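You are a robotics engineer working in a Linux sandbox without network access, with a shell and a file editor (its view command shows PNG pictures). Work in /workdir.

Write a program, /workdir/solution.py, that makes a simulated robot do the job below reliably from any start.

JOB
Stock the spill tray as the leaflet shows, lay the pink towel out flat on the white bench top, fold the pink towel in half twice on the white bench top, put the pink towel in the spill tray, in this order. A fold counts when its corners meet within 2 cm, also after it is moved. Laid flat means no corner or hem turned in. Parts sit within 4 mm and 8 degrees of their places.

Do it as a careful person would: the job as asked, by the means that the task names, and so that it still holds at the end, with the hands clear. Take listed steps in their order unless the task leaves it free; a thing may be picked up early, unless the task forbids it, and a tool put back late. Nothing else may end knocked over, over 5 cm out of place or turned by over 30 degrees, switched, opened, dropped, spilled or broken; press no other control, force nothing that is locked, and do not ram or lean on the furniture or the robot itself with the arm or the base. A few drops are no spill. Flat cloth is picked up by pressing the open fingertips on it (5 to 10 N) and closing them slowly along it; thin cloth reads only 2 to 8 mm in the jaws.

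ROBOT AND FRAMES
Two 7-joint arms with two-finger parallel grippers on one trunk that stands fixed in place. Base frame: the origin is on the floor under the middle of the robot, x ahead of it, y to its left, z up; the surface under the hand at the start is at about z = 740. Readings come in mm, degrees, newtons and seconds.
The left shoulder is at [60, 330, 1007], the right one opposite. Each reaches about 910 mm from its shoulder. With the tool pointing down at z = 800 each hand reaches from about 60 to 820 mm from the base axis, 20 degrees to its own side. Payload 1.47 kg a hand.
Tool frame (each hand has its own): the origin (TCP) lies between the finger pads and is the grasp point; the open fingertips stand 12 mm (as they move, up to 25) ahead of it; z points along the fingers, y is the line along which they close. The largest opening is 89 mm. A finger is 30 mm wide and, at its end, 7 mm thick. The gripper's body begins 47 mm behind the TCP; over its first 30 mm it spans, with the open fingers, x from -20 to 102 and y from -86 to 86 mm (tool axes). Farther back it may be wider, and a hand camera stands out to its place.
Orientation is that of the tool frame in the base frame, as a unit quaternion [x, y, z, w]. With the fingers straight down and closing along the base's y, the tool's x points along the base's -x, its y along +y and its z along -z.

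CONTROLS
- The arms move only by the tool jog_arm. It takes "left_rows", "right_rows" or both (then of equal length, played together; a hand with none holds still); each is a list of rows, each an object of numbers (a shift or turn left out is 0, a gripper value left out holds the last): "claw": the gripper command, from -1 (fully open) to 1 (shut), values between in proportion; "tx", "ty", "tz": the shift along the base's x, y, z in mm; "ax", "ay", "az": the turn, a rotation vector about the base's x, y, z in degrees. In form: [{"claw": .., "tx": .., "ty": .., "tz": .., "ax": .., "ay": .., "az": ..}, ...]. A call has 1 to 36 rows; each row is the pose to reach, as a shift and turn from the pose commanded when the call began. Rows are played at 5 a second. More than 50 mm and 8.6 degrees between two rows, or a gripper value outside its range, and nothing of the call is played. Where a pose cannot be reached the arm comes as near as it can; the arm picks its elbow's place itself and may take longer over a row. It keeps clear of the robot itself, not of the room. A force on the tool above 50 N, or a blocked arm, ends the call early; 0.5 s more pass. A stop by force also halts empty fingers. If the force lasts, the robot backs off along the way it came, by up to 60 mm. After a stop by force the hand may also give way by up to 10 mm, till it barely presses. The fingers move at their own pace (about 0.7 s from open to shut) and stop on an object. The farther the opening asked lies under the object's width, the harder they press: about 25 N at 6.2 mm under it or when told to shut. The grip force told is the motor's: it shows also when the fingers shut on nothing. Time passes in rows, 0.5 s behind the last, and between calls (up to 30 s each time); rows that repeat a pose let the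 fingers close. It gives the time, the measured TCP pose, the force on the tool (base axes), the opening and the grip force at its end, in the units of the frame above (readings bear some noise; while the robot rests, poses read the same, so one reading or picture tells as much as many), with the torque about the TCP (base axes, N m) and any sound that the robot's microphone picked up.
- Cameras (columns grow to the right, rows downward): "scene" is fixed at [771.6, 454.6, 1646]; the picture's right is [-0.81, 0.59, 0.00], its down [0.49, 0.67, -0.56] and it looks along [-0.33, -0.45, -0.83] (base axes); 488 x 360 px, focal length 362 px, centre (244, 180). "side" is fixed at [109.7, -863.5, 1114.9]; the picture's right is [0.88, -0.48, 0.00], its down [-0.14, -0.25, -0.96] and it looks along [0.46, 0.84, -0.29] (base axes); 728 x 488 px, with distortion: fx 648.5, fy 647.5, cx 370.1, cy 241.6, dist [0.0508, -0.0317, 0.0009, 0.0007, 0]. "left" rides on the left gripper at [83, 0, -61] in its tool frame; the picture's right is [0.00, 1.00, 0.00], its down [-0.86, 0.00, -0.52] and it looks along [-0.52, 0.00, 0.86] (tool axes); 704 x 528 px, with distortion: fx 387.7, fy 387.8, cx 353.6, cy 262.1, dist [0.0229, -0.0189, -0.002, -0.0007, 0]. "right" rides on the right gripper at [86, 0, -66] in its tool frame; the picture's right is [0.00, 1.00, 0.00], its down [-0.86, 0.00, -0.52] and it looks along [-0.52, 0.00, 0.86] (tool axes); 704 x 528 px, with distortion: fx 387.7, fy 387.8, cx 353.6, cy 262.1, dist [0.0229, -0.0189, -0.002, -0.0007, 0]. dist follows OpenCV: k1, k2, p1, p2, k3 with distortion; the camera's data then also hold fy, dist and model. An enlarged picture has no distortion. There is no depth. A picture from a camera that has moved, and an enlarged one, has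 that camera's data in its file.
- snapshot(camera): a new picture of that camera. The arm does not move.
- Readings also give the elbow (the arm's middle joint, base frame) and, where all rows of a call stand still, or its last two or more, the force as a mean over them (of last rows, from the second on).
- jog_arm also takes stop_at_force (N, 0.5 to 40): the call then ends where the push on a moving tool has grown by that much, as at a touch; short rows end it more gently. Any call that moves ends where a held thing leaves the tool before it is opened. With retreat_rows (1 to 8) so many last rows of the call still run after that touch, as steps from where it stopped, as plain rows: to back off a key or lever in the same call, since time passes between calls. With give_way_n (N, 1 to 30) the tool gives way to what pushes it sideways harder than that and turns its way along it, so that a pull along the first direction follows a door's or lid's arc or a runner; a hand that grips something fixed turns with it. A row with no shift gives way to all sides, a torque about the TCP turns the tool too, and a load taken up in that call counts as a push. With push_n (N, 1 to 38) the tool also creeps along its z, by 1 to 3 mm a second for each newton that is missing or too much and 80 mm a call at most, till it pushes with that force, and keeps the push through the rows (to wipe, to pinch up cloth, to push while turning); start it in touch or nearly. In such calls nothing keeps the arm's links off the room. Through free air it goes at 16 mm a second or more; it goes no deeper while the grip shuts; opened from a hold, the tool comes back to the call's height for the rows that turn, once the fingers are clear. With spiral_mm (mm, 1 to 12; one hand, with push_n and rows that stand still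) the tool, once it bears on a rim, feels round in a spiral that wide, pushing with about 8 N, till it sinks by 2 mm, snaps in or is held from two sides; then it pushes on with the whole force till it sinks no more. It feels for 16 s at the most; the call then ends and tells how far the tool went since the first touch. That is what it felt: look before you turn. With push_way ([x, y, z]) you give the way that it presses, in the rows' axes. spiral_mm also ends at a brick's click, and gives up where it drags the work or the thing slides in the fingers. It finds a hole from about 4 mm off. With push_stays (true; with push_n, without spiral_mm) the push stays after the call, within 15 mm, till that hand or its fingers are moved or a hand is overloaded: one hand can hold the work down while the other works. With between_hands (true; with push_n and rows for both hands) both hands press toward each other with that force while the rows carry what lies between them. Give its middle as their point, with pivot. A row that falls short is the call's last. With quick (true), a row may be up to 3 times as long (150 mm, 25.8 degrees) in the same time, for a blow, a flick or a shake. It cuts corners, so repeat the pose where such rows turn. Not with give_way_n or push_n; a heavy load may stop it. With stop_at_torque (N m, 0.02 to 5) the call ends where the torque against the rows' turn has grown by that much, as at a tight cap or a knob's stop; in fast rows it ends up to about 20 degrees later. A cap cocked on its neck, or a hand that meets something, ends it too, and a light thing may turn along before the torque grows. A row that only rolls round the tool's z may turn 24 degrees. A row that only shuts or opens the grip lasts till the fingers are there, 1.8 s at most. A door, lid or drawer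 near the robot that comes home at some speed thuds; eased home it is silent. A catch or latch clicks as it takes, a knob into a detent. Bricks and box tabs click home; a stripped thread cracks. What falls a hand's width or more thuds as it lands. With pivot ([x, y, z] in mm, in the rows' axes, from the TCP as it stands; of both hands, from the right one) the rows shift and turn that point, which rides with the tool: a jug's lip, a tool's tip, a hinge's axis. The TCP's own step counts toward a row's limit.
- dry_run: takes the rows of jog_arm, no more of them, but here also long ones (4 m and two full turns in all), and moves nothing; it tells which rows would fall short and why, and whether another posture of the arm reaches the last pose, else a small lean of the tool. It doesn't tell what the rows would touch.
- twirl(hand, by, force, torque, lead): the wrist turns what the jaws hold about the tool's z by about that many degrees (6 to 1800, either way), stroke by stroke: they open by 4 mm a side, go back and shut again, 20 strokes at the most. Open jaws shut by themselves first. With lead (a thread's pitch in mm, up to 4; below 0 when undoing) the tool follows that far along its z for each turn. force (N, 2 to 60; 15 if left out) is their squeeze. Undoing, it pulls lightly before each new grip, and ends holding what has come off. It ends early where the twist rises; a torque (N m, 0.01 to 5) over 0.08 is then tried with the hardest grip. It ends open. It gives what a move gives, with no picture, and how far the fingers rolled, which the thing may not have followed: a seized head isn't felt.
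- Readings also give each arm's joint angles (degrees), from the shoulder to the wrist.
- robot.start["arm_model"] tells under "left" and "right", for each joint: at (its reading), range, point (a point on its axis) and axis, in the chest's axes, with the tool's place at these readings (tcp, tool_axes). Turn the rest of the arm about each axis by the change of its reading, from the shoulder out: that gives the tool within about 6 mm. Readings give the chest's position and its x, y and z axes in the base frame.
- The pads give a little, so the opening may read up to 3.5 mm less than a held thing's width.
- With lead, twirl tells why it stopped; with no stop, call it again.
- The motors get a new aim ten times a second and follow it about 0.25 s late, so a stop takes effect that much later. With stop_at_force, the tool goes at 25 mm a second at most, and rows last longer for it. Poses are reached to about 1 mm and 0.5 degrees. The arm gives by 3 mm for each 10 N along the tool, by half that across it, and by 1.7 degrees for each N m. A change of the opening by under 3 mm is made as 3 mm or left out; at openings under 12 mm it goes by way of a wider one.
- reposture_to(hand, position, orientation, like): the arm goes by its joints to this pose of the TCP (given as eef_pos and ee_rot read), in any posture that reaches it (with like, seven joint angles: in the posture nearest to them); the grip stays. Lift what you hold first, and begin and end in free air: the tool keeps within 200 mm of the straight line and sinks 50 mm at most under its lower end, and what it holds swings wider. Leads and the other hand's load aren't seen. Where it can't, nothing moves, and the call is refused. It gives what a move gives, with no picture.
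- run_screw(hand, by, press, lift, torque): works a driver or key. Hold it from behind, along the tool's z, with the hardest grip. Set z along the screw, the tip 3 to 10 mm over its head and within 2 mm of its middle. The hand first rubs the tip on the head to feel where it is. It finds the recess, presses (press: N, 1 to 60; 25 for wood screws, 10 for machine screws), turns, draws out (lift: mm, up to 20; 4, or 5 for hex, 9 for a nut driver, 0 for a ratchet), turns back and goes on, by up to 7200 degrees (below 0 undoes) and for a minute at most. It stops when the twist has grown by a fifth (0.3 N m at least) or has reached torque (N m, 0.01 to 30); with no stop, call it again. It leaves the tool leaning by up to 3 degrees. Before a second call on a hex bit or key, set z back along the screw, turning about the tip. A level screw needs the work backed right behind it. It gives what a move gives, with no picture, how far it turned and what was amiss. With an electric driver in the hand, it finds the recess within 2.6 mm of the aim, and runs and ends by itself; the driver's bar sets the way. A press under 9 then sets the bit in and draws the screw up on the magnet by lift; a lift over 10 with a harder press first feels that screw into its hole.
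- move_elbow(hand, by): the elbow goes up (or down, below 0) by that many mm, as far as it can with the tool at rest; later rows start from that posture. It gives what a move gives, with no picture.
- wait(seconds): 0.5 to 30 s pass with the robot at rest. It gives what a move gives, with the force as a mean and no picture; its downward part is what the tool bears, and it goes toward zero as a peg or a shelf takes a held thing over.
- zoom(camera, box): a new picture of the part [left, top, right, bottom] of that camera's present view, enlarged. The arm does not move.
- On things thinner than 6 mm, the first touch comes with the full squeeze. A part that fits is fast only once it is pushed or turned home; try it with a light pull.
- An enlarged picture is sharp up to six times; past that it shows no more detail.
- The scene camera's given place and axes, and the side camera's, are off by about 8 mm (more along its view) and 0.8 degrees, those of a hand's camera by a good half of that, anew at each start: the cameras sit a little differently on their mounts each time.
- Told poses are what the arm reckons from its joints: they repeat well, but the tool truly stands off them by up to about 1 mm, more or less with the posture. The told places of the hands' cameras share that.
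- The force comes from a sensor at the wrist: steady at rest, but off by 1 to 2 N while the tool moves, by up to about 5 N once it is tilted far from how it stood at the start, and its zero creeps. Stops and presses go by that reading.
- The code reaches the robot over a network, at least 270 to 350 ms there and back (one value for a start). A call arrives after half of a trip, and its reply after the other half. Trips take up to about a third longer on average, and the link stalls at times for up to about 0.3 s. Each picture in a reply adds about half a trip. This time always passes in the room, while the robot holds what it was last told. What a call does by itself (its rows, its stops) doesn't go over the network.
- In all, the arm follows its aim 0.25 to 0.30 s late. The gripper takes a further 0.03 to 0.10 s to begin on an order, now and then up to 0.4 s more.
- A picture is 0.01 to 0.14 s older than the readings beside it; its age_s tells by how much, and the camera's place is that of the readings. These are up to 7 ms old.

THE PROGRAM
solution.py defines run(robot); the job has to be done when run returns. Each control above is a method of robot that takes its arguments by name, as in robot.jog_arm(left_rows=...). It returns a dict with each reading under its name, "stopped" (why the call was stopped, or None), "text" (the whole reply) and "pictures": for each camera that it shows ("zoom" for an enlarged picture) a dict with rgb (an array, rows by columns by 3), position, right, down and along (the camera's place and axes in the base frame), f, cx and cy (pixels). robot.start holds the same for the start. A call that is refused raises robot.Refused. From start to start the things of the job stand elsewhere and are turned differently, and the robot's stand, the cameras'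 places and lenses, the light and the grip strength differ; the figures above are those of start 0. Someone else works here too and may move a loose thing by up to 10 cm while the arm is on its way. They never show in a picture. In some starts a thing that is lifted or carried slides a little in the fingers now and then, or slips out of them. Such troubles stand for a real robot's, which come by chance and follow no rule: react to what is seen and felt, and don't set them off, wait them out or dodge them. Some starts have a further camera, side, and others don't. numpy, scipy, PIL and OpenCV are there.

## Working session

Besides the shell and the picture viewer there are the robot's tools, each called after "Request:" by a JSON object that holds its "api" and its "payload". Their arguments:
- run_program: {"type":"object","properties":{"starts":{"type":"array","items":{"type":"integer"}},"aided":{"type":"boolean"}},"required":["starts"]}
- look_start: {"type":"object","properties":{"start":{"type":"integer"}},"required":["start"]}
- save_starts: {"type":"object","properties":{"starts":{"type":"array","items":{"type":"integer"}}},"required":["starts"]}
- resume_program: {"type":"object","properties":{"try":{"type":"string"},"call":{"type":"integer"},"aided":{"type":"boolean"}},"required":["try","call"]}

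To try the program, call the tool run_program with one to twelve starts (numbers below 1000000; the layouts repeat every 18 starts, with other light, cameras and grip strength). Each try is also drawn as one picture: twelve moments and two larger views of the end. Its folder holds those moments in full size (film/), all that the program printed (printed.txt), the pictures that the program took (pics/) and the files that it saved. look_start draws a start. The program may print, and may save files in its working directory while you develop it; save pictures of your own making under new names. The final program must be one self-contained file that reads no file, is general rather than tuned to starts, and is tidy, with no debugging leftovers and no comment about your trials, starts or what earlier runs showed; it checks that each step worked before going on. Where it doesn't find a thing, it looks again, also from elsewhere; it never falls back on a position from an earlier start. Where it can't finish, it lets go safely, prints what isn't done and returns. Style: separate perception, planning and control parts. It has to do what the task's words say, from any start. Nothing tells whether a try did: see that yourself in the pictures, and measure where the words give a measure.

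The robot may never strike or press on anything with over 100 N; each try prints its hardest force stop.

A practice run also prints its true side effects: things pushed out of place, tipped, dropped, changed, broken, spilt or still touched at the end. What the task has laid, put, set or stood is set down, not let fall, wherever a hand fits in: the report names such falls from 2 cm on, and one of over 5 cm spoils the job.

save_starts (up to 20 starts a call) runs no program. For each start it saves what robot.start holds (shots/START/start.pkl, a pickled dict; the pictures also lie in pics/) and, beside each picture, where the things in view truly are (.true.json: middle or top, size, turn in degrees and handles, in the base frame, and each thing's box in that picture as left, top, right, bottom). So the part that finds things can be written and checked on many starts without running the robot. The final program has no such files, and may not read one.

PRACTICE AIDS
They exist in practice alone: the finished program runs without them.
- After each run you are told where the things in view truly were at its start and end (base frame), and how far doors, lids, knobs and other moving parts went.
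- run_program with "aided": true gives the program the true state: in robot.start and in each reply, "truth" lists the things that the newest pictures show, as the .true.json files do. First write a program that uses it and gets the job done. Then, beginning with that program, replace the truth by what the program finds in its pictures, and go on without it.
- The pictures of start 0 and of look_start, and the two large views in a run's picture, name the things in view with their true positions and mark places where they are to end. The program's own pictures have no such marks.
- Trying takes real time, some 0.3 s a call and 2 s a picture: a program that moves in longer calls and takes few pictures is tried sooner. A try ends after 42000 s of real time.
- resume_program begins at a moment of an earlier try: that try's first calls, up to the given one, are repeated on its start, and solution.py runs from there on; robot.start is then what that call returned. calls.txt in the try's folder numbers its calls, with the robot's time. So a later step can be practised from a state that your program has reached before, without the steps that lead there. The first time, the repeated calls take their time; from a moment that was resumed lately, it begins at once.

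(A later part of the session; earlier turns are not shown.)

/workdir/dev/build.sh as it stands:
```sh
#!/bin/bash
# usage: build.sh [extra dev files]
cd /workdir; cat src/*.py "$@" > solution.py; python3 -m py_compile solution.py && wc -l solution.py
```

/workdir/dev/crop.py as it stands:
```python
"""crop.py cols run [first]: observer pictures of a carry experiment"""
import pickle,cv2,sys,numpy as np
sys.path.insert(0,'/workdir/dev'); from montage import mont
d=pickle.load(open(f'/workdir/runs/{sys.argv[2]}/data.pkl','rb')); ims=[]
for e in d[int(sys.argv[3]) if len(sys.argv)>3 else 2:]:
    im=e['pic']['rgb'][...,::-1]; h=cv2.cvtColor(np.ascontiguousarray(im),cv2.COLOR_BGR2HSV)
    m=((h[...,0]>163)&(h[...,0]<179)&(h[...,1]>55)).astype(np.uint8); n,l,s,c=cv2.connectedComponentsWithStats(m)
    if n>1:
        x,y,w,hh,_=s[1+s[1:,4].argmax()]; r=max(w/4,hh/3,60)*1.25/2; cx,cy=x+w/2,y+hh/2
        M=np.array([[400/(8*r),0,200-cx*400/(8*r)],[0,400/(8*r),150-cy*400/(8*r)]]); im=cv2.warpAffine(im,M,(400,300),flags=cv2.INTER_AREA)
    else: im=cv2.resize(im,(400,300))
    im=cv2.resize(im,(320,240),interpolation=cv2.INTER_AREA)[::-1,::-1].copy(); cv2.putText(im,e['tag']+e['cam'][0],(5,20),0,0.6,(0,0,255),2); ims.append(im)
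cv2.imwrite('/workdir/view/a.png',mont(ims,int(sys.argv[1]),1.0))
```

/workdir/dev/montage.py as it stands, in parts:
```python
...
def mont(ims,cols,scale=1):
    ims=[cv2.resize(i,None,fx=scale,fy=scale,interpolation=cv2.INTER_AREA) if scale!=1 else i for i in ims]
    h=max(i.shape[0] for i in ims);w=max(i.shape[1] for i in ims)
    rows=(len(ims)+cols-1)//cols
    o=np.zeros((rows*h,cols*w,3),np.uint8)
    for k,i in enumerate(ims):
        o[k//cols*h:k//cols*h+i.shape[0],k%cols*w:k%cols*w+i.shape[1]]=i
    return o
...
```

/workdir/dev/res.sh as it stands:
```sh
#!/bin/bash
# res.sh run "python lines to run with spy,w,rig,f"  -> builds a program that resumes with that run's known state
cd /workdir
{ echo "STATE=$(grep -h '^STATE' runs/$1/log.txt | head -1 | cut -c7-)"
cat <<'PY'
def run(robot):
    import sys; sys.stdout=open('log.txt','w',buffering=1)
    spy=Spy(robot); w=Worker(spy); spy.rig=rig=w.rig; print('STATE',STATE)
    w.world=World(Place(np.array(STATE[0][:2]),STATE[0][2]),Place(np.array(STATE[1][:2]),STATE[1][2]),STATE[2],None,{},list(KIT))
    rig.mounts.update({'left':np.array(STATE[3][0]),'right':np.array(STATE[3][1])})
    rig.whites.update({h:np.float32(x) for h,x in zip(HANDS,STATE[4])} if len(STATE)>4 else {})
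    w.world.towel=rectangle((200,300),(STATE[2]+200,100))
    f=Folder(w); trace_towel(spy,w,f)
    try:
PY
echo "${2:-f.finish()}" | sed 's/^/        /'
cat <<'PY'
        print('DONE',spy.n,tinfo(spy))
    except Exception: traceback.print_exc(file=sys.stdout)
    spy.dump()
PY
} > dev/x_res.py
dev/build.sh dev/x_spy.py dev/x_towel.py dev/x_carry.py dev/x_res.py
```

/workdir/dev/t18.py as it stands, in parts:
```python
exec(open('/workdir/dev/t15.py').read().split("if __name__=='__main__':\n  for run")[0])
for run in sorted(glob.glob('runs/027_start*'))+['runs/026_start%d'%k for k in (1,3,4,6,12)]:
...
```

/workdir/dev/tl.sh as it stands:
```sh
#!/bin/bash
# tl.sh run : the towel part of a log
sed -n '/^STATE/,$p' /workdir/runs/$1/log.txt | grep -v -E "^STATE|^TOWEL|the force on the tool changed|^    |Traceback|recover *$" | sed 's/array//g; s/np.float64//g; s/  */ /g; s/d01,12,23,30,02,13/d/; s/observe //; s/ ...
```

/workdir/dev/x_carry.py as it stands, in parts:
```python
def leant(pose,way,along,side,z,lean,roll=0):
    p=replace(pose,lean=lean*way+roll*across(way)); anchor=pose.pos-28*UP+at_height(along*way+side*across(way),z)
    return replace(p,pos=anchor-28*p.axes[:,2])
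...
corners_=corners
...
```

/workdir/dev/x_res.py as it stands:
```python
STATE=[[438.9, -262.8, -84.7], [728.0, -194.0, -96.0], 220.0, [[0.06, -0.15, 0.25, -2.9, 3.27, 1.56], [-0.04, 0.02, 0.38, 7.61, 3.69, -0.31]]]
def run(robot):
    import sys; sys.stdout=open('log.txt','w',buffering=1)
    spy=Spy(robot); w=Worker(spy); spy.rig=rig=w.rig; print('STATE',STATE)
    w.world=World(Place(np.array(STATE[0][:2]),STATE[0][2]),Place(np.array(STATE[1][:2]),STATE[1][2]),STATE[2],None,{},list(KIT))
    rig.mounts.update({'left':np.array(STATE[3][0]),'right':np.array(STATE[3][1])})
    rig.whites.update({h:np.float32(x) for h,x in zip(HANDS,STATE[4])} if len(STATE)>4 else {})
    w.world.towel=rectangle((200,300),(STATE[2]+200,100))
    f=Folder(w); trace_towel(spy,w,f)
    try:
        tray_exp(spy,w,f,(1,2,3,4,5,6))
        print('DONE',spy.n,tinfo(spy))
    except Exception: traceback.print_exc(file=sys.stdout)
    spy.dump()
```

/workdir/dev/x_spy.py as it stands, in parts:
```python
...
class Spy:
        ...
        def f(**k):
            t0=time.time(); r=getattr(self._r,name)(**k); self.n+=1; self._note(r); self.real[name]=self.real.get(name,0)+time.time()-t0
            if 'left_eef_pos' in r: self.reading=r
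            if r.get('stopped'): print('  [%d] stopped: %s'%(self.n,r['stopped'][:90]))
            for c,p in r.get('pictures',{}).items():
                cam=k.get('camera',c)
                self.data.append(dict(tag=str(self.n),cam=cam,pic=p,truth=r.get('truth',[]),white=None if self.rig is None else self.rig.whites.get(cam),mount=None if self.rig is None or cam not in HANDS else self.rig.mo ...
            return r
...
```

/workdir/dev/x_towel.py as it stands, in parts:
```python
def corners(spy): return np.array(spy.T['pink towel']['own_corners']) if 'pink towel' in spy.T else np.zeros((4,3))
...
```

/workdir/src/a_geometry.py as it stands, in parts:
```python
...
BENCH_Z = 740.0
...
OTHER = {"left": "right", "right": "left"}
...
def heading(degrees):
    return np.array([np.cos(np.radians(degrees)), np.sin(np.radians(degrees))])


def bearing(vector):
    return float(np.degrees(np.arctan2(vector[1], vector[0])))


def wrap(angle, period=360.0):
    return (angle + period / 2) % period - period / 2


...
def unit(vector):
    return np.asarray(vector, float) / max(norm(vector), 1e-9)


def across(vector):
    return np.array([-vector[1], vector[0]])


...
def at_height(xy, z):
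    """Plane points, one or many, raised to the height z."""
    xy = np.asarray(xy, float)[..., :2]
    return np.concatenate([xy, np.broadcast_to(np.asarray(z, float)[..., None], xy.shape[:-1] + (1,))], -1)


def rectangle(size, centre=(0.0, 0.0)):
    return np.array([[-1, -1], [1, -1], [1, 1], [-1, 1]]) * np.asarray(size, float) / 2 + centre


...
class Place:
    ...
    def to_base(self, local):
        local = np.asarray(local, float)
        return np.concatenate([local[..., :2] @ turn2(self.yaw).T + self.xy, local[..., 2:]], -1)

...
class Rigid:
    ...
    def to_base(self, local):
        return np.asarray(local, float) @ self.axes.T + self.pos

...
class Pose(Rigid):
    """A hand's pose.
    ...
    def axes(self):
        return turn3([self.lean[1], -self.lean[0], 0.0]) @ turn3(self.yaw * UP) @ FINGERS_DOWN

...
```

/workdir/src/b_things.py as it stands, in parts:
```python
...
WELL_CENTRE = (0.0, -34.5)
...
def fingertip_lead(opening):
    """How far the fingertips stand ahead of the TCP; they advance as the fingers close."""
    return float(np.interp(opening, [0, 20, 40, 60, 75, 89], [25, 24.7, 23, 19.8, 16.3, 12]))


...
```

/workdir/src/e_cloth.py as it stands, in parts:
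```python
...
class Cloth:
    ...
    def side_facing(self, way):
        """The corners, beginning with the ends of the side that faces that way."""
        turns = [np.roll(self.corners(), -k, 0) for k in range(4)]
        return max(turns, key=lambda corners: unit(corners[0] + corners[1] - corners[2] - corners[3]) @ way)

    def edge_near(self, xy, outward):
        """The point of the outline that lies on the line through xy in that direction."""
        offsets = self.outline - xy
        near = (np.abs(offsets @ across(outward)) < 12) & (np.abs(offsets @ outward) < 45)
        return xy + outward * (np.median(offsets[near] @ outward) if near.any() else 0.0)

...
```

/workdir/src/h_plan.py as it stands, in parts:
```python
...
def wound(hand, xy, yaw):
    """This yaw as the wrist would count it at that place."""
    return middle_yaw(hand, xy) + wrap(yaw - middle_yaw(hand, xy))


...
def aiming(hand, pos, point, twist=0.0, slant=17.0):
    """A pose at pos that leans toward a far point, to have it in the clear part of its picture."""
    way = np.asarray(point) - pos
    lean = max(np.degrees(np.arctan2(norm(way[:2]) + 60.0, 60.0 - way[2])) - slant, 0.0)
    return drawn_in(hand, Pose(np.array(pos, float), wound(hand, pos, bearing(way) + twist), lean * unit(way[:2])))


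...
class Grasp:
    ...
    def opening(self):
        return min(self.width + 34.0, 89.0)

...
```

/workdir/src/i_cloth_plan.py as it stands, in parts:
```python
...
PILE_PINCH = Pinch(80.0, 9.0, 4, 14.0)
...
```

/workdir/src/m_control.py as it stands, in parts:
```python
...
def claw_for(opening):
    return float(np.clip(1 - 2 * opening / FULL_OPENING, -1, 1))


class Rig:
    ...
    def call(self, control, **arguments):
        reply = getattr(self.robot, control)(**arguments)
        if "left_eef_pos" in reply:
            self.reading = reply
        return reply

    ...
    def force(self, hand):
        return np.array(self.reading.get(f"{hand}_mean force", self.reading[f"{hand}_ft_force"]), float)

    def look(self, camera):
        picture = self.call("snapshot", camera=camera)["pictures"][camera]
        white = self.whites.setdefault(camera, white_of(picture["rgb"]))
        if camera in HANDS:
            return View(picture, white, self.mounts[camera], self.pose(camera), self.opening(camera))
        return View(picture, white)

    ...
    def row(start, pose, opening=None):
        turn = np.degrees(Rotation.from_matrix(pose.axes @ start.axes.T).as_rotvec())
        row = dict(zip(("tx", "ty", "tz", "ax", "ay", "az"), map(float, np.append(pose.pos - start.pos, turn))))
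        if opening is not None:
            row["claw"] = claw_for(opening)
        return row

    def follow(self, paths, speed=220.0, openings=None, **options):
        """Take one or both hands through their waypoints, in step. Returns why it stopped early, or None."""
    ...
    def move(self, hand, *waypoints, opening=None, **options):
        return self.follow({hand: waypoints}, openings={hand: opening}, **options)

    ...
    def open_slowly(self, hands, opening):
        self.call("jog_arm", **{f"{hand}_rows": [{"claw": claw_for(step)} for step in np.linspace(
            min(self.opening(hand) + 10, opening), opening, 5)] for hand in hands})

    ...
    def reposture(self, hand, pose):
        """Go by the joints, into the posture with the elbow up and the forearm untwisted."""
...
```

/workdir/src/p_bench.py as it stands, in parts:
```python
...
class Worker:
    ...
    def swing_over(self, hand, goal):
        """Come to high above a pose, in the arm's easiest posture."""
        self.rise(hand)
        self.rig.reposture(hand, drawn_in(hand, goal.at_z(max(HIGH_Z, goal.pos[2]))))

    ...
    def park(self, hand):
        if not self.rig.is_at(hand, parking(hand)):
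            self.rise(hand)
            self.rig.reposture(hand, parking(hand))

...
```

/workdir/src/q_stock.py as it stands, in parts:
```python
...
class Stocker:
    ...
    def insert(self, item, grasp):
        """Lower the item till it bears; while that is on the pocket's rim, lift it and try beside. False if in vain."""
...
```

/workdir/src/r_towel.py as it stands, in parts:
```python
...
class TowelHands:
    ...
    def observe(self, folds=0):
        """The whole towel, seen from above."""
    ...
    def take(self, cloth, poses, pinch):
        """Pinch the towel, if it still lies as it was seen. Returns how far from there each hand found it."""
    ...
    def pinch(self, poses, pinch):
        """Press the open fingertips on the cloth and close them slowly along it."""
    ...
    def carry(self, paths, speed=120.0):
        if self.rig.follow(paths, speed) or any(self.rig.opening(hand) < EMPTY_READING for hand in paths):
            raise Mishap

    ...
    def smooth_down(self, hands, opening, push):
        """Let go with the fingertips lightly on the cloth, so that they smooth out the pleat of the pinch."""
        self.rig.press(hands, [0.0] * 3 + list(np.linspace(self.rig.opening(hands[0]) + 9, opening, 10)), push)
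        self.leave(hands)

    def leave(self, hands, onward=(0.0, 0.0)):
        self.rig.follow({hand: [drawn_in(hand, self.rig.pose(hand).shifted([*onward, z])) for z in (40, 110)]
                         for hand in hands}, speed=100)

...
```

Request:
{"api": "resume_program", "payload": {"try": "031_start17", "call": 385, "aided": true}}

```text
start 17: the program ran to its end; ended at 910 s after 36 calls; force stops 0; side effects: none; picture: runs/038_start17/film.png
truly, at the start (base frame, mm): spill tray middle [438.0, -263.0, 756.0], turned -85.0 degrees; disinfectant bottle middle [719.0, 172.0, 796.0], turned 117.0 degrees; absorbent shaker middle [451.0, 370.0, 785.0], turned 145.0 degrees; glove pack middle [488.0, 143.0, 782.0], turned -14.0 degrees; waste bag roll middle [466.0, 234.0, 787.0], turned -75.0 degrees; wipe pack middle [340.0, 345.0, 777.0], turned -148.0 degrees; pink towel middle [379.0, 37.0, 760.0], its own corners [[403.0, 72.0, 743.0], [453.0, -55.0, 743.0], [284.0, -71.0, 743.0], [380.0, 94.0, 794.0]], 30% lying open; white bench top top [578.0, -80.0, 740.0], turned -90.0 degrees; spill tray top [404.0, -267.0, 744.0], turned -85.0 degrees; leaflet middle [728.0, -194.0, 873.0], turned -97.0 degrees
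truly, at the end (base frame, mm): spill tray middle [438.0, -263.0, 756.0], turned -85.0 degrees; disinfectant bottle middle [527.0, -158.0, 800.0], turned -28.0 degrees; absorbent shaker middle [533.0, -212.0, 789.0], turned -14.0 degrees; glove pack middle [537.0, -263.0, 786.0], turned -85.0 degrees; waste bag roll middle [540.0, -304.0, 791.0], turned 126.0 degrees; wipe pack middle [546.0, -351.0, 781.0], turned 5.0 degrees; pink towel middle [396.0, -266.0, 766.0], its own corners [[429.0, -345.0, 747.0], [450.0, -352.0, 763.0], [445.0, -358.0, 755.0], [443.0, -354.0, 749.0]], 19% lying open; white bench top top [578.0, -80.0, 740.0], turned -90.0 degrees; spill tray top [404.0, -267.0, 744.0], turned -85.0 degrees; leaflet middle [728.0, -194.0, 873.0], turned -97.0 degrees
```

```bash
cd /workdir && dev/tl.sh 038_start17; python3 dev/crop.py 4 038_start17 2
```

```text
 [2 t847] f2 cover 0.24 mid [471 52] ang -2 sides [191 130 177 133] mis [15 5 3] dbt 4.7 | open 0.26 top 770 z[0, 20, 12, 6] d [4, 4, 3, 5, 8, 2] REL [[5, 2], [8, 2], [4, 0]]
 [8] press {'r': (20.8, (777.7), (7.6))}
 [8] take {'right': '0@77'} {'r': ([0, 2], 20.8)}
 [13] (-110, 16, 140, 40, 0) 19.6 -0.9 top 931.0 corners [[48, 9, 125], [48, 21, 132], [47, 28, 140], [35, 37, 142]]
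 [16] (-64, 28, 110, 32, 8) 19.6 -1.5 top 902.0 corners [[43, 15, 89], [44, 25, 98], [45, 29, 107], [31, 40, 112]]
 [19] (-28, 42, 70, 20, 18) 19.2 -1.4 top 861.0 corners [[36, 15, 40], [39, 28, 52], [40, 30, 60], [27, 41, 71]]
 [22] (-12, 24, 42, 10, 18) 19.2 -1.1 top 831.0 corners [[25, 12, 4], [33, 31, 19], [35, 33, 27], [24, 42, 39]]
 [25] (-4, 2, 22, 3, 10) 19.2 -0.1 top 809.0 corners [[18, 29, 0], [27, 39, 1], [32, 39, 8], [24, 43, 16]]
 [28] (0, 0, 5, 0, 0) 18.8 5.7 top 799.0 corners [[16, 33, 0], [25, 45, 5], [29, 42, 11], [22, 43, 23]]
 [29] press {'r': (80.0, (783.9), (2.38))}
 [35 t909] f2 cover 0.16 mid [ 396 -265] ang -1 sides [180 103 166 88] mis [54 16 14] dbt 4.8 | open 0.19 top 797 z[4, 20, 12, 6] d [22, 7, 4, 16, 20, 7] REL [[10, 13], [14, 15], [9, 20]] well -24 [-1
DONE 35 open 0.19 top 797 z[4, 20, 12, 6] d [22, 7, 4, 16, 20, 7]
REAL 271 {'jog_arm': 199, 'snapshot': 19, 'reposture_to': 33, 'zoom': 18} 15 pics
```

View /workdir/view/a.png

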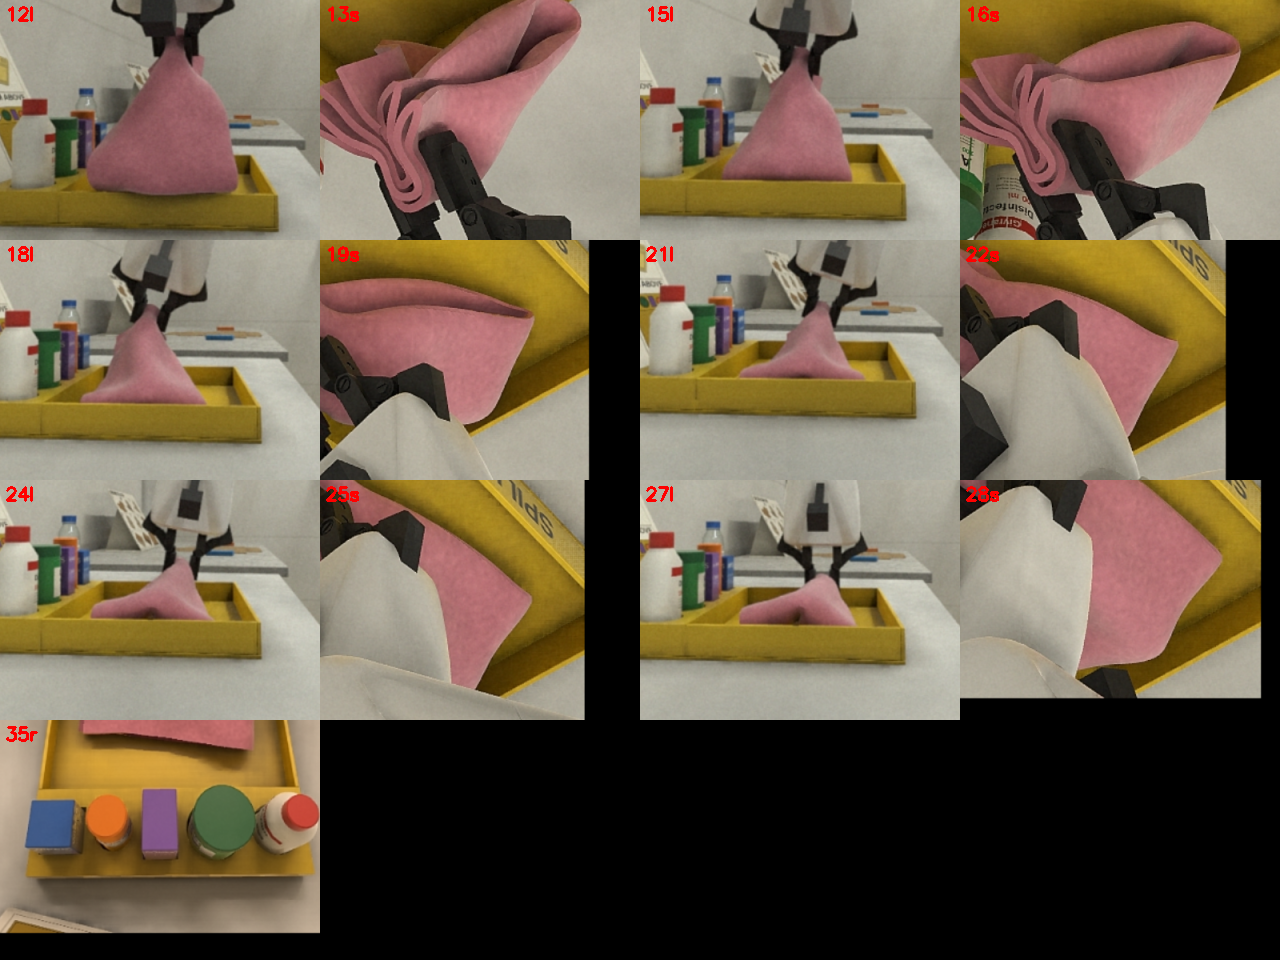

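```bash
cd /workdir && cat >> dev/x_carry.py <<'EOF'
def spine_exp(spy,w,f,lay,lift=((0,0,25,10),(-15,0,70,35),(-30,0,130,55)),aside=0,inset=58,opening=80,push=3.,left=(),end=-1,shift=0.5,press=9.):
    rig=w.rig; H=f.hands; way=np.array([0.,-1]); f.fold_ways=[np.array([1.,0]),way]; w.world.towel=rectangle((130,190),(470,52)); pinch=replace(PILE_PINCH,opening=opening,push=press,least=7)
    cloth=H.observe(2); corners=cloth.side_facing(end*way); way=unit(corners[0]+corners[1]-corners[2]-corners[3])
    spot=cloth.edge_near((corners[0]+corners[1])/2,way)-inset*way+aside*np.array([1.,0])
    pose=Pose(at_height(spot,pinch.z),wound('right',spot,bearing(way)+90*end+(180 if end>0 else 0)))
    H.take(cloth,{'right':pose},pinch); u=way
    def st(tag,cams):
        for c in cams: rig.look(c)
        c=corners_(spy); c=c[np.argsort(c[:,2])]; A=np.array([u,across(u)]).T; an=rig.pose('right').to_base([0,0,28.])
        print('  [%d]'%spy.n,tag,rig.opening('right'),rig.force('right')[2],'top',spy.T['pink towel']['top_z'],'corners',np.c_[(c[:,:2]-an[:2])@A,c[:,2]-743].round().astype(int).tolist())
    st('pinched',['right'])
    H.carry({'right':[leant(pose,way,*p) for p in lift]},100)
    rig.reposture('left',aiming('left',np.array([490.,400,880]),np.array([500.,60,810]),0,12))
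    u=np.array([1.,0]); goal=Pose(at_height([560,40],pinch.z),pose.yaw+wrap(-bearing(way))); todo=[]
    for k,p in enumerate(lay):
        todo.append(leant(goal,u,*p)); cams=['left']*(k in left)
        if cams or k==len(lay)-1: H.carry({'right':todo},100); todo=[]; st(str(p),cams)
    o0=rig.opening('right'); os_=[o0-8]*3+list(np.linspace(o0+8,opening,10))
    rig.call('jog_arm',right_rows=[{'claw':claw_for(o),'tx':float(shift*max(o-o0,0))} for o in os_],**({'push_n':push} if push else {}))
    H.leave(['right']); st('left',['left'])
    w.world.towel=rectangle((190,130),(520,40)); f.fold_ways[1]=end*u; H.observe(2)
EOF
dev/res.sh 029_start17 "spine_exp(spy,w,f,[(-95,0,130,55),(-85,0,85,55),(-45,0,60,40),(-12,0,30,22),(0,0,5,5)],left=(0,1,2,3,4))"
```

```text
2429 solution.py
```

Request:
{"api": "resume_program", "payload": {"try": "031_start17", "call": 385, "aided": true}}

```text
start 17: the program ran to its end; ended at 908 s after 30 calls; force stops 0; side effects: none; picture: runs/039_start17/film.png
truly, at the start (base frame, mm): spill tray middle [438.0, -263.0, 756.0], turned -85.0 degrees; disinfectant bottle middle [719.0, 172.0, 796.0], turned 117.0 degrees; absorbent shaker middle [451.0, 370.0, 785.0], turned 145.0 degrees; glove pack middle [488.0, 143.0, 782.0], turned -14.0 degrees; waste bag roll middle [466.0, 234.0, 787.0], turned -75.0 degrees; wipe pack middle [340.0, 345.0, 777.0], turned -148.0 degrees; pink towel middle [379.0, 37.0, 760.0], its own corners [[403.0, 72.0, 743.0], [453.0, -55.0, 743.0], [284.0, -71.0, 743.0], [380.0, 94.0, 794.0]], 30% lying open; white bench top top [578.0, -80.0, 740.0], turned -90.0 degrees; spill tray top [404.0, -267.0, 744.0], turned -85.0 degrees; leaflet middle [728.0, -194.0, 873.0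], turned -97.0 degrees
truly, at the end (base frame, mm): spill tray middle [438.0, -263.0, 756.0], turned -85.0 degrees; disinfectant bottle middle [527.0, -158.0, 800.0], turned -28.0 degrees; absorbent shaker middle [533.0, -212.0, 789.0], turned -14.0 degrees; glove pack middle [537.0, -263.0, 786.0], turned -85.0 degrees; waste bag roll middle [540.0, -304.0, 791.0], turned 126.0 degrees; wipe pack middle [546.0, -351.0, 781.0], turned 5.0 degrees; pink towel middle [555.0, 40.0, 760.0], its own corners [[506.0, -12.0, 743.0], [464.0, -28.0, 744.0], [488.0, -28.0, 747.0], [495.0, -16.0, 744.0]], 21% lying open; white bench top top [578.0, -80.0, 740.0], turned -90.0 degrees; spill tray top [404.0, -267.0, 744.0], turned -85.0 degrees; leaflet middle [728.0, -194.0, 873.0], turned -97.0 degrees
```

```bash
cd /workdir && dev/tl.sh 039_start17; python3 dev/crop.py 4 039_start17 2
```

```text
 [2 t847] f2 cover 0.24 mid [471 52] ang -2 sides [191 130 177 134] mis [15 5 3] dbt 4.2 | open 0.26 top 770 z[0, 20, 12, 6] d [4, 4, 3, 5, 8, 2] REL [[5, 2], [8, 2], [4, 0]]
 [8] press {'r': (20.0, (777.1), (7.08))}
 [8] take {'right': '0@136'} {'r': ([-1, 3], 20.0)}
 [9] pinched 20.0 7.08 top 792.0 corners [[-97, -64, 0], [-103, -66, 6], [-106, -65, 12], [-100, -63, 20]]
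 [13] (-95, 0, 130, 55) 18.0 -4.8 top 909.0 corners [[2, -41, 22], [-13, -44, 24], [18, -44, 25], [-32, -40, 33]]
 [15] (-85, 0, 85, 55) 18.0 -4.4 top 863.0 corners [[18, -46, 0], [-26, -46, 0], [-7, -50, 0], [4, -43, 0]]
 [17] (-45, 0, 60, 40) 18.0 -3.0 top 840.0 corners [[-11, -50, 0], [-22, -54, 0], [-30, -64, 3], [-50, -64, 4]]
 [19] (-12, 0, 30, 22) 18.0 -1.3 top 815.0 corners [[-45, -51, 0], [-56, -56, 2], [-63, -67, 6], [-83, -69, 8]]
 [21] (0, 0, 5, 5) 17.6 9.0 top 801.0 corners [[-54, -52, 0], [-66, -57, 3], [-72, -68, 6], [-92, -70, 8]]
 [24] left 80.0 0.5 top 795.0 corners [[-84, -52, 0], [-126, -68, 1], [-95, -56, 1], [-102, -68, 4]]
 [30 t907] f2 cover 0.21 mid [543 46] ang -89 sides [155 136 153 124] mis [39 22 5] dbt 6.7 | open 0.21 top 795 z[0, 1, 4, 1] d [44, 24, 13, 11, 24, 33] REL [[42, 16], [11, 4], [18, 16]]
DONE 30 open 0.21 top 795 z[0, 1, 4, 1] d [44, 24, 13, 11, 24, 33]
REAL 264 {'jog_arm': 220, 'snapshot': 23, 'reposture_to': 21} 10 pics
```

View /workdir/view/a.png

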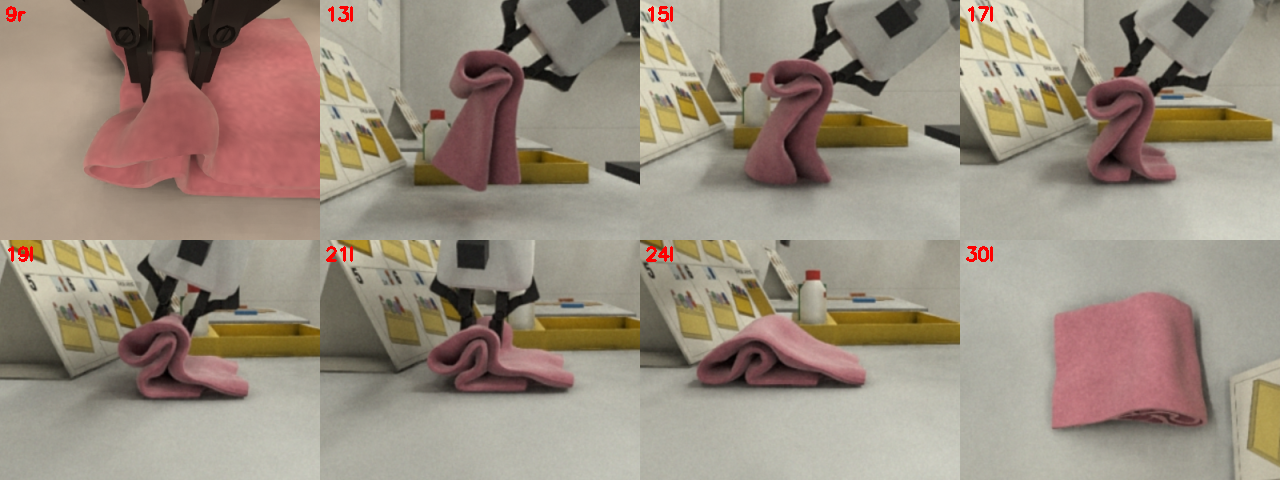

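```bash
cd /workdir && cat >> dev/x_carry.py <<'EOF'
def tray2(spy,w,f,lay,lift=((0,0,25,8),(-12,0,70,24),(-35,0,130,30),(-35,0,180,30)),aside=-4,inset=26,opening=76,goal_aside=-8,finish=None,right=()):
    rig=w.rig; H=f.hands; way=np.array([0.,-1]); f.fold_ways=[np.array([1.,0]),way]; w.world.towel=rectangle((130,190),(470,52)); pinch=replace(PILE_PINCH,opening=opening)
    cloth=H.observe(2); corners=cloth.side_facing(way); way=unit(corners[0]+corners[1]-corners[2]-corners[3])
    spot=cloth.edge_near((corners[0]+corners[1])/2,way)-inset*way+aside*across(way)
    pose=Pose(at_height(spot,pinch.z),wound('right',spot,bearing(-way)))
    H.take(cloth,{'right':pose},pinch); u=heading(w.world.tray.yaw)
    def st(tag,cams):
        for c in cams: rig.look(c)
        c=corners_(spy); c=c[np.argsort(c[:,2])]; A=np.array([u,across(u)]).T; an=rig.pose('right').to_base([0,0,28.])
        print('  [%d]'%spy.n,tag,rig.opening('right'),rig.force('right')[2],'top',spy.T['pink towel']['top_z'],'corners',np.c_[(c[:,:2]-an[:2])@A,c[:,2]-747].round().astype(int).tolist())
    xy=w.world.tray.to_base(np.array(WELL_CENTRE))+64*u+goal_aside*across(u)
    goal=Pose(at_height(xy,pinch.z+4),pose.yaw+wrap(bearing(u)-bearing(way))); todo=[leant(pose,way,*p) for p in lift]
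    for k,p in enumerate(lay):
        todo.append(leant(goal,u,*p[:5]))
        if k in right or len(p)>5 or k==len(lay)-1 or len(lay[k+1])>5:
            rig.follow({'right':todo},100,openings={'right':p[5] if len(p)>5 else None}); todo=[]
            if k in right: st(str(p),['right'])
    (finish or (lambda:H.smooth_down(['right'],opening,4.)))()
    w.world.towel=w.world.well; H.observe(2)
EOF
dev/res.sh 029_start17 "tray2(spy,w,f,[(-110,0,190,40),(-110,0,140,40),(-62,0,108,32),(-18,0,52,14),(-18,0,52,14,0,30),(-18,0,52,14,0,40),(-18,0,52,14,0,48),(-18,0,52,14,0,56),(-18,0,52,14,0,66),(-18,0,52,14,0,80)],right=(2,3,4,5,6,7,8,9),finish=lambda:f.hands.leave(['right']))"
```

```text
2448 solution.py
```

Request:
{"api": "resume_program", "payload": {"try": "031_start17", "call": 385, "aided": true}}

```text
start 17: the program ran to its end; ended at 897 s after 28 calls; force stops 0; side effects: none; picture: runs/040_start17/film.png
truly, at the start (base frame, mm): spill tray middle [438.0, -263.0, 756.0], turned -85.0 degrees; disinfectant bottle middle [719.0, 172.0, 796.0], turned 117.0 degrees; absorbent shaker middle [451.0, 370.0, 785.0], turned 145.0 degrees; glove pack middle [488.0, 143.0, 782.0], turned -14.0 degrees; waste bag roll middle [466.0, 234.0, 787.0], turned -75.0 degrees; wipe pack middle [340.0, 345.0, 777.0], turned -148.0 degrees; pink towel middle [379.0, 37.0, 760.0], its own corners [[403.0, 72.0, 743.0], [453.0, -55.0, 743.0], [284.0, -71.0, 743.0], [380.0, 94.0, 794.0]], 30% lying open; white bench top top [578.0, -80.0, 740.0], turned -90.0 degrees; spill tray top [404.0, -267.0, 744.0], turned -85.0 degrees; leaflet middle [728.0, -194.0, 873.0], turned -97.0 degrees
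truly, at the end (base frame, mm): spill tray middle [438.0, -263.0, 756.0], turned -85.0 degrees; disinfectant bottle middle [527.0, -158.0, 800.0], turned -28.0 degrees; absorbent shaker middle [533.0, -212.0, 789.0], turned -14.0 degrees; glove pack middle [537.0, -263.0, 786.0], turned -85.0 degrees; waste bag roll middle [540.0, -304.0, 791.0], turned 126.0 degrees; wipe pack middle [546.0, -351.0, 781.0], turned 5.0 degrees; pink towel middle [391.0, -260.0, 769.0], its own corners [[391.0, -347.0, 747.0], [448.0, -339.0, 759.0], [435.0, -348.0, 748.0], [421.0, -349.0, 747.0]], 19% lying open; white bench top top [578.0, -80.0, 740.0], turned -90.0 degrees; spill tray top [404.0, -267.0, 744.0], turned -85.0 degrees; leaflet middle [728.0, -194.0, 873.0], turned -97.0 degrees
```

```bash
cd /workdir && cat > dev/rcrop.py <<'EOF'
"""rcrop.py cols run first: the right camera's view of its fingertips"""
import pickle,cv2,sys,numpy as np
sys.path.insert(0,'/workdir/dev'); from montage import mont
d=pickle.load(open(f'/workdir/runs/{sys.argv[2]}/data.pkl','rb')); ims=[]
for e in d[int(sys.argv[3]):]:
    im=e['pic']['rgb'][...,::-1]; im=im[150:450,154:554][::-1,::-1] if e is not d[-1] else im[20:380,112:592]
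    im=cv2.resize(im,(320,240),interpolation=cv2.INTER_AREA); cv2.putText(im,e['tag']+e['cam'][0],(5,20),0,0.6,(0,0,255),2); ims.append(im)
cv2.imwrite('/workdir/view/a.png',mont(ims,int(sys.argv[1]),1.0))
EOF
dev/tl.sh 040_start17; python3 dev/rcrop.py 4 040_start17 3
```

```text
 [2 t847] f2 cover 0.24 mid [471 52] ang -2 sides [191 130 177 133] mis [15 5 3] dbt 4.7 | open 0.26 top 770 z[0, 20, 12, 6] d [4, 4, 3, 5, 8, 2] REL [[5, 2], [8, 2], [4, 0]]
 [8] press {'r': (20.8, (778.2), (7.1))}
 [8] take {'right': '0@71'} {'r': ([-2, 4], 20.8)}
 [10] (-62, 0, 108, 32) 19.6 -0.4 top 894.0 corners [[46, 11, 83], [47, 24, 90], [46, 31, 99], [35, 38, 105]]
 [12] (-18, 0, 52, 14) 19.6 0.2 top 842.0 corners [[34, 13, 20], [38, 27, 28], [40, 32, 36], [31, 39, 44]]
 [14] (-18, 0, 52, 14, 0, 30) 30.0 0.1 top 840.0 corners [[35, 10, 16], [39, 23, 23], [40, 33, 33], [32, 39, 38]]
 [16] (-18, 0, 52, 14, 0, 40) 40.0 0.0 top 839.0 corners [[34, -3, 5], [39, 21, 15], [40, 32, 22], [31, 39, 34]]
 [18] (-18, 0, 52, 14, 0, 48) 48.0 0.1 top 813.0 corners [[33, -13, 0], [38, 16, 0], [38, 30, 1], [31, 44, 12]]
 [20] (-18, 0, 52, 14, 0, 56) 56.0 0.3 top 813.0 corners [[34, -12, 0], [39, 17, 0], [39, 31, 1], [31, 45, 12]]
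 [22] (-18, 0, 52, 14, 0, 66) 66.0 0.2 top 813.0 corners [[33, -13, 0], [38, 17, 0], [38, 31, 1], [31, 44, 12]]
 [24] (-18, 0, 52, 14, 0, 80) 80.0 0.2 top 813.0 corners [[33, -13, 0], [38, 17, 0], [38, 31, 1], [31, 44, 12]]
 [28 t896] f2 cover 0.11 mid [ 379 -239] ang -9 sides [183 116 164 45] mis [97 45 22] dbt 3.9 | open 0.19 top 813 z[4, 16, 5, 4] d [57, 15, 14, 30, 44, 28] REL [[5, 30], [5, 44], [-3, 57]] well -16 [-
DONE 28 open 0.19 top 813 z[4, 16, 5, 4] d [57, 15, 14, 30, 44, 28]
REAL 181 {'jog_arm': 160, 'snapshot': 17, 'reposture_to': 5} 11 pics
```

View /workdir/view/a.png

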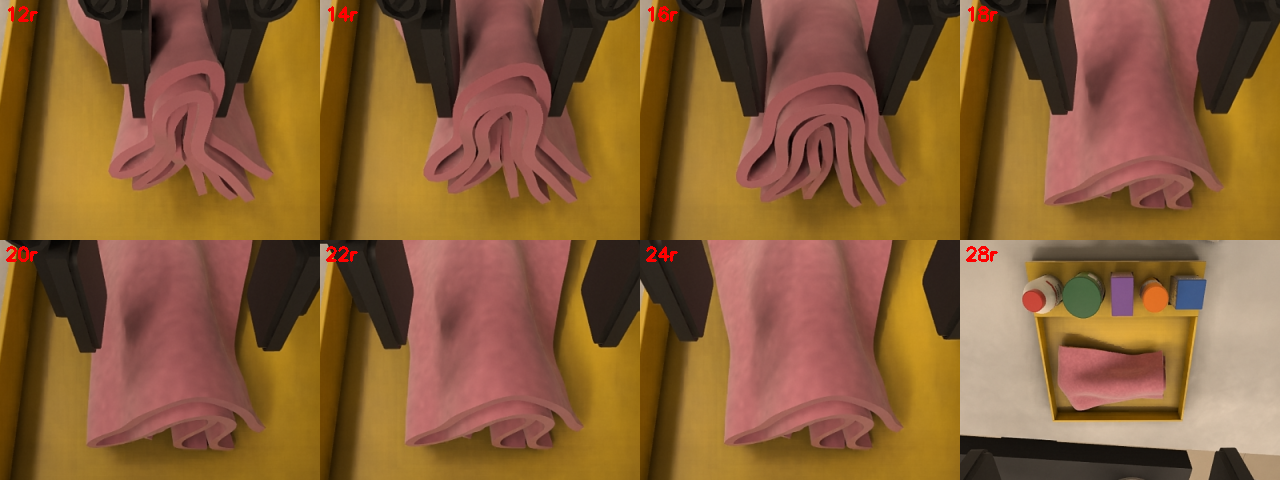

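```bash
cd /workdir && sed -i "s/rig.follow({'right':todo},100,openings/rig.follow({'right':todo},100 if k<4 else 55,openings/" dev/x_carry.py && dev/res.sh 029_start17 "zs=np.linspace(60,4,16)
lay=[(-110,20,190,40),(-110,20,140,40),(-62,24,108,32),(-24,26,66,20)]+[(-0.25*z+(10 if k%2==0 else -8)*(k<15),float(np.interp(z,[25,55],[0,26])),z,z*0.3) for k,z in enumerate(zs)]
tray2(spy,w,f,[tuple(round(float(v)) for v in p) for p in lay],aside=-10,goal_aside=-18,right=(3,7,9,11,13,15,19))"
```

```text
2450 solution.py
```

Request:
{"api": "resume_program", "payload": {"try": "031_start17", "call": 385, "aided": true}}

```text
start 17: the program ran to its end; ended at 902 s after 27 calls; force stops 0; side effects: none; picture: runs/041_start17/film.png
truly, at the start (base frame, mm): spill tray middle [438.0, -263.0, 756.0], turned -85.0 degrees; disinfectant bottle middle [719.0, 172.0, 796.0], turned 117.0 degrees; absorbent shaker middle [451.0, 370.0, 785.0], turned 145.0 degrees; glove pack middle [488.0, 143.0, 782.0], turned -14.0 degrees; waste bag roll middle [466.0, 234.0, 787.0], turned -75.0 degrees; wipe pack middle [340.0, 345.0, 777.0], turned -148.0 degrees; pink towel middle [379.0, 37.0, 760.0], its own corners [[403.0, 72.0, 743.0], [453.0, -55.0, 743.0], [284.0, -71.0, 743.0], [380.0, 94.0, 794.0]], 30% lying open; white bench top top [578.0, -80.0, 740.0], turned -90.0 degrees; spill tray top [404.0, -267.0, 744.0], turned -85.0 degrees; leaflet middle [728.0, -194.0, 873.0], turned -97.0 degrees
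truly, at the end (base frame, mm): spill tray middle [438.0, -263.0, 756.0], turned -85.0 degrees; disinfectant bottle middle [527.0, -157.0, 800.0], turned -28.0 degrees; absorbent shaker middle [533.0, -212.0, 789.0], turned -14.0 degrees; glove pack middle [537.0, -263.0, 786.0], turned -85.0 degrees; waste bag roll middle [540.0, -304.0, 791.0], turned 126.0 degrees; wipe pack middle [546.0, -351.0, 781.0], turned 5.0 degrees; pink towel middle [396.0, -273.0, 762.0], its own corners [[431.0, -361.0, 747.0], [453.0, -355.0, 766.0], [450.0, -365.0, 758.0], [442.0, -365.0, 752.0]], 22% lying open; white bench top top [578.0, -80.0, 740.0], turned -90.0 degrees; spill tray top [404.0, -266.0, 744.0], turned -85.0 degrees; leaflet middle [728.0, -194.0, 873.0], turned -97.0 degrees
```

```bash
cd /workdir && dev/tl.sh 041_start17; python3 dev/rcrop.py 4 041_start17 2
```

```text
 [2 t847] f2 cover 0.24 mid [471 52] ang -2 sides [191 130 177 134] mis [15 5 3] dbt 4.2 | open 0.26 top 770 z[0, 20, 12, 6] d [4, 4, 3, 5, 8, 2] REL [[5, 2], [8, 2], [4, 0]]
 [8] press {'r': (21.6, (778.5), (7.19))}
 [8] take {'right': '0@78'} {'r': ([-3, 4], 21.6)}
 [10] (-24, 26, 66, 20) 20.4 0.1 top 853.0 corners [[40, 9, 23], [44, 24, 34], [42, 34, 43], [33, 35, 48]]
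 [12] (-20, 21, 49, 15) 20.4 0.0 top 840.0 corners [[41, 5, 9], [45, 12, 17], [44, 28, 24], [33, 33, 31]]
 [14] (-18, 14, 41, 12) 20.4 0.6 top 832.0 corners [[40, 8, 3], [45, 11, 8], [43, 22, 13], [32, 31, 22]]
 [16] (-16, 8, 34, 10) 20.4 0.5 top 824.0 corners [[40, 18, 1], [44, 20, 6], [43, 26, 10], [33, 30, 17]]
 [18] (-15, 1, 26, 8) 20.4 0.4 top 816.0 corners [[39, 25, 0], [44, 27, 5], [44, 32, 11], [34, 35, 17]]
 [20] (-13, 0, 19, 6) 20.4 0.6 top 809.0 corners [[40, 28, 0], [44, 30, 6], [44, 34, 12], [33, 37, 18]]
 [22] (-1, 0, 4, 1) 19.6 7.0 top 794.0 corners [[31, 34, 0], [36, 42, 6], [37, 46, 13], [26, 47, 23]]
 [23] press {'r': (76.4, (781.5), (2.5))}
 [27 t901] f2 cover 0.19 mid [ 392 -271] ang 5 sides [153 107 185 128] mis [39 15 8] dbt 4.3 | open 0.22 top 789 z[4, 23, 15, 9] d [22, 10, 8, 11, 19, 14] REL [[5, 11], [6, 19], [-4, 22]] well -16 [ 4
DONE 27 open 0.22 top 789 z[4, 23, 15, 9] d [22, 10, 8, 11, 19, 14]
REAL 251 {'jog_arm': 224, 'snapshot': 22, 'reposture_to': 5} 10 pics
```

View /workdir/view/a.png

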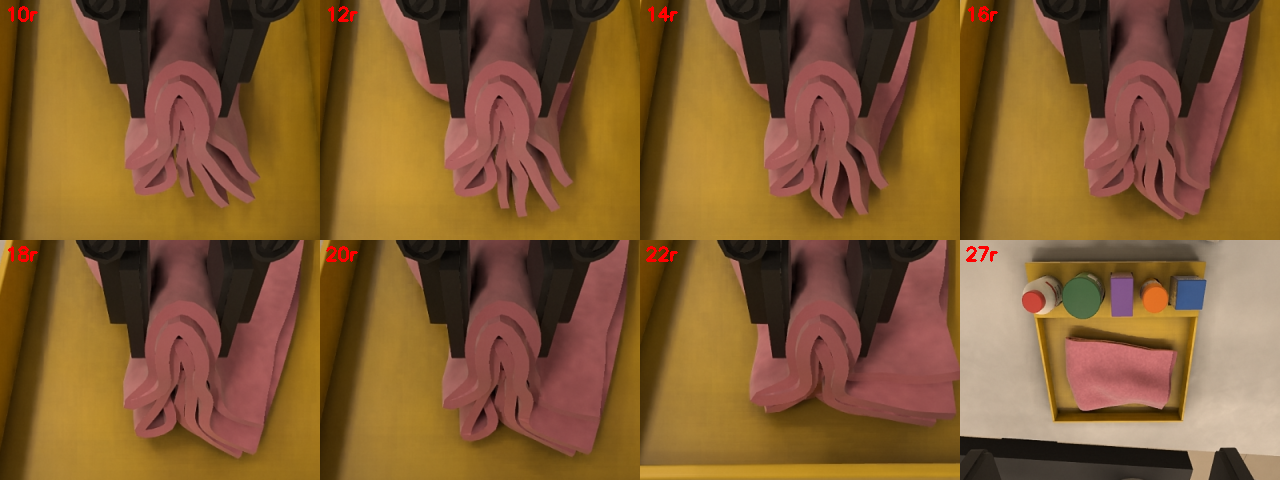

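```bash
cd /workdir && cat >> dev/x_carry.py <<'EOF'
def jaw(yaw,u,P,o,lean):
    """pose whose lower pad's tip is at P; lean>0 swings the fingers toward the body (-u)"""
    p=Pose(np.zeros(3),yaw,-lean*u); fv=p.axes[:,2]; n=at_height(-u*np.cos(np.radians(lean)),np.sin(np.radians(lean)))
    return replace(p,pos=np.array(P,float)-fingertip_lead(o)*fv+o/2*n)
def scoop(spy,w,hand,edge,u,yaw,d=14,phi=38,o0=62,level=BENCH_Z,st=None):
    rig=w.rig; z=level+1+7*np.sin(np.radians(phi)); P=lambda a,up=0:at_height(edge-a*u,z+up)
    w.park(OTHER[hand]); w.swing_over(hand,jaw(yaw,u,P(-15,60),o0,phi))
    rig.move(hand,jaw(yaw,u,P(-15,60),o0,phi),opening=o0); rig.move(hand,jaw(yaw,u,P(-15),o0,phi),jaw(yaw,u,P(d),o0,phi),speed=40); st('under',[hand])
    s=rig.pose(hand); os_=list(np.arange(o0-4,11,-4))+[10,10]
    rows=[rig.row(s,jaw(yaw,u,P(d,0.5),o,phi),o if o>10 else 0) for o in os_ for _ in range(2)]
    rig.call('jog_arm',**{hand+'_rows':rows}); st('closed',[hand]); return P(d)
def scoop_exp(spy,w,f,lay,lift=((0,25,30),(-25,90,5),(-70,170,-25),(-70,200,-30)),hand='left',**k):
    rig=w.rig; H=f.hands; way=np.array([0.,-1]); f.fold_ways=[np.array([1.,0]),way]; w.world.towel=rectangle((130,190),(470,52))
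    cloth=H.observe(2); c=cloth.side_facing(-way); u=unit(c[0]+c[1]-c[2]-c[3]); edge=cloth.edge_near((c[0]+c[1])/2,u); yaw=wound(hand,edge,bearing(u)+90)
    def st(tag,cams):
        for c in cams: rig.look(c)
        c=corners_(spy); c=c[np.argsort(c[:,2])]; A=np.array([u,across(u)]).T; an=rig.pose(hand).to_base([0,0,25.])
        print('  [%d]'%spy.n,tag,rig.opening(hand),rig.force(hand)[2],'top',spy.T['pink towel']['top_z'],'corners',np.c_[(c[:,:2]-an[:2])@A,c[:,2]-743].round().astype(int).tolist())
    P=scoop(spy,w,hand,edge,u,yaw,st=st,**k); at=lambda P,a,z,l:jaw(yaw,u,P+at_height(a*u,z),10,l)
    rig.follow({hand:[at(P,*p) for p in lift]},80); st('up',[hand])
    rig.reposture('right',aiming('right',np.array([330.,-190,900]),np.array([470.,60,830]),0,12)); st('up',['right'])
    for p in lay: rig.follow({hand:[at(P,*p)]},80); st(str(p),['right'])
    rig.open_slowly([hand],45); H.leave([hand],30*u); H.observe(2)
EOF
dev/res.sh 029_start17 "scoop_exp(spy,w,f,[(-170,165,-30),(-100,120,-15),(-30,65,15),(20,22,35)])"
```

```text
2471 solution.py
```

Request:
{"api": "resume_program", "payload": {"try": "031_start17", "call": 385, "aided": true}}

```text
start 17: the program ran to its end; ended at 896 s after 28 calls; force stops 0; side effects: none; picture: runs/042_start17/film.png
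truly, at the start (base frame, mm): spill tray middle [438.0, -263.0, 756.0], turned -85.0 degrees; disinfectant bottle middle [719.0, 172.0, 796.0], turned 117.0 degrees; absorbent shaker middle [451.0, 370.0, 785.0], turned 145.0 degrees; glove pack middle [488.0, 143.0, 782.0], turned -14.0 degrees; waste bag roll middle [466.0, 234.0, 787.0], turned -75.0 degrees; wipe pack middle [340.0, 345.0, 777.0], turned -148.0 degrees; pink towel middle [379.0, 37.0, 760.0], its own corners [[403.0, 72.0, 743.0], [453.0, -55.0, 743.0], [284.0, -71.0, 743.0], [380.0, 94.0, 794.0]], 30% lying open; white bench top top [578.0, -80.0, 740.0], turned -90.0 degrees; spill tray top [404.0, -267.0, 744.0], turned -85.0 degrees; leaflet middle [728.0, -194.0, 873.0], turned -97.0 degrees
truly, at the end (base frame, mm): spill tray middle [438.0, -263.0, 756.0], turned -85.0 degrees; disinfectant bottle middle [527.0, -158.0, 800.0], turned -28.0 degrees; absorbent shaker middle [533.0, -212.0, 789.0], turned -14.0 degrees; glove pack middle [537.0, -263.0, 786.0], turned -85.0 degrees; waste bag roll middle [540.0, -304.0, 791.0], turned 126.0 degrees; wipe pack middle [546.0, -351.0, 781.0], turned 5.0 degrees; pink towel middle [474.0, 82.0, 755.0], its own corners [[543.0, 40.0, 748.0], [533.0, -6.0, 771.0], [533.0, -6.0, 754.0], [536.0, 47.0, 743.0]], 25% lying open; white bench top top [578.0, -80.0, 740.0], turned -90.0 degrees; spill tray top [404.0, -267.0, 744.0], turned -85.0 degrees; leaflet middle [728.0, -194.0, 873.0], turned -97.0 degrees
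```

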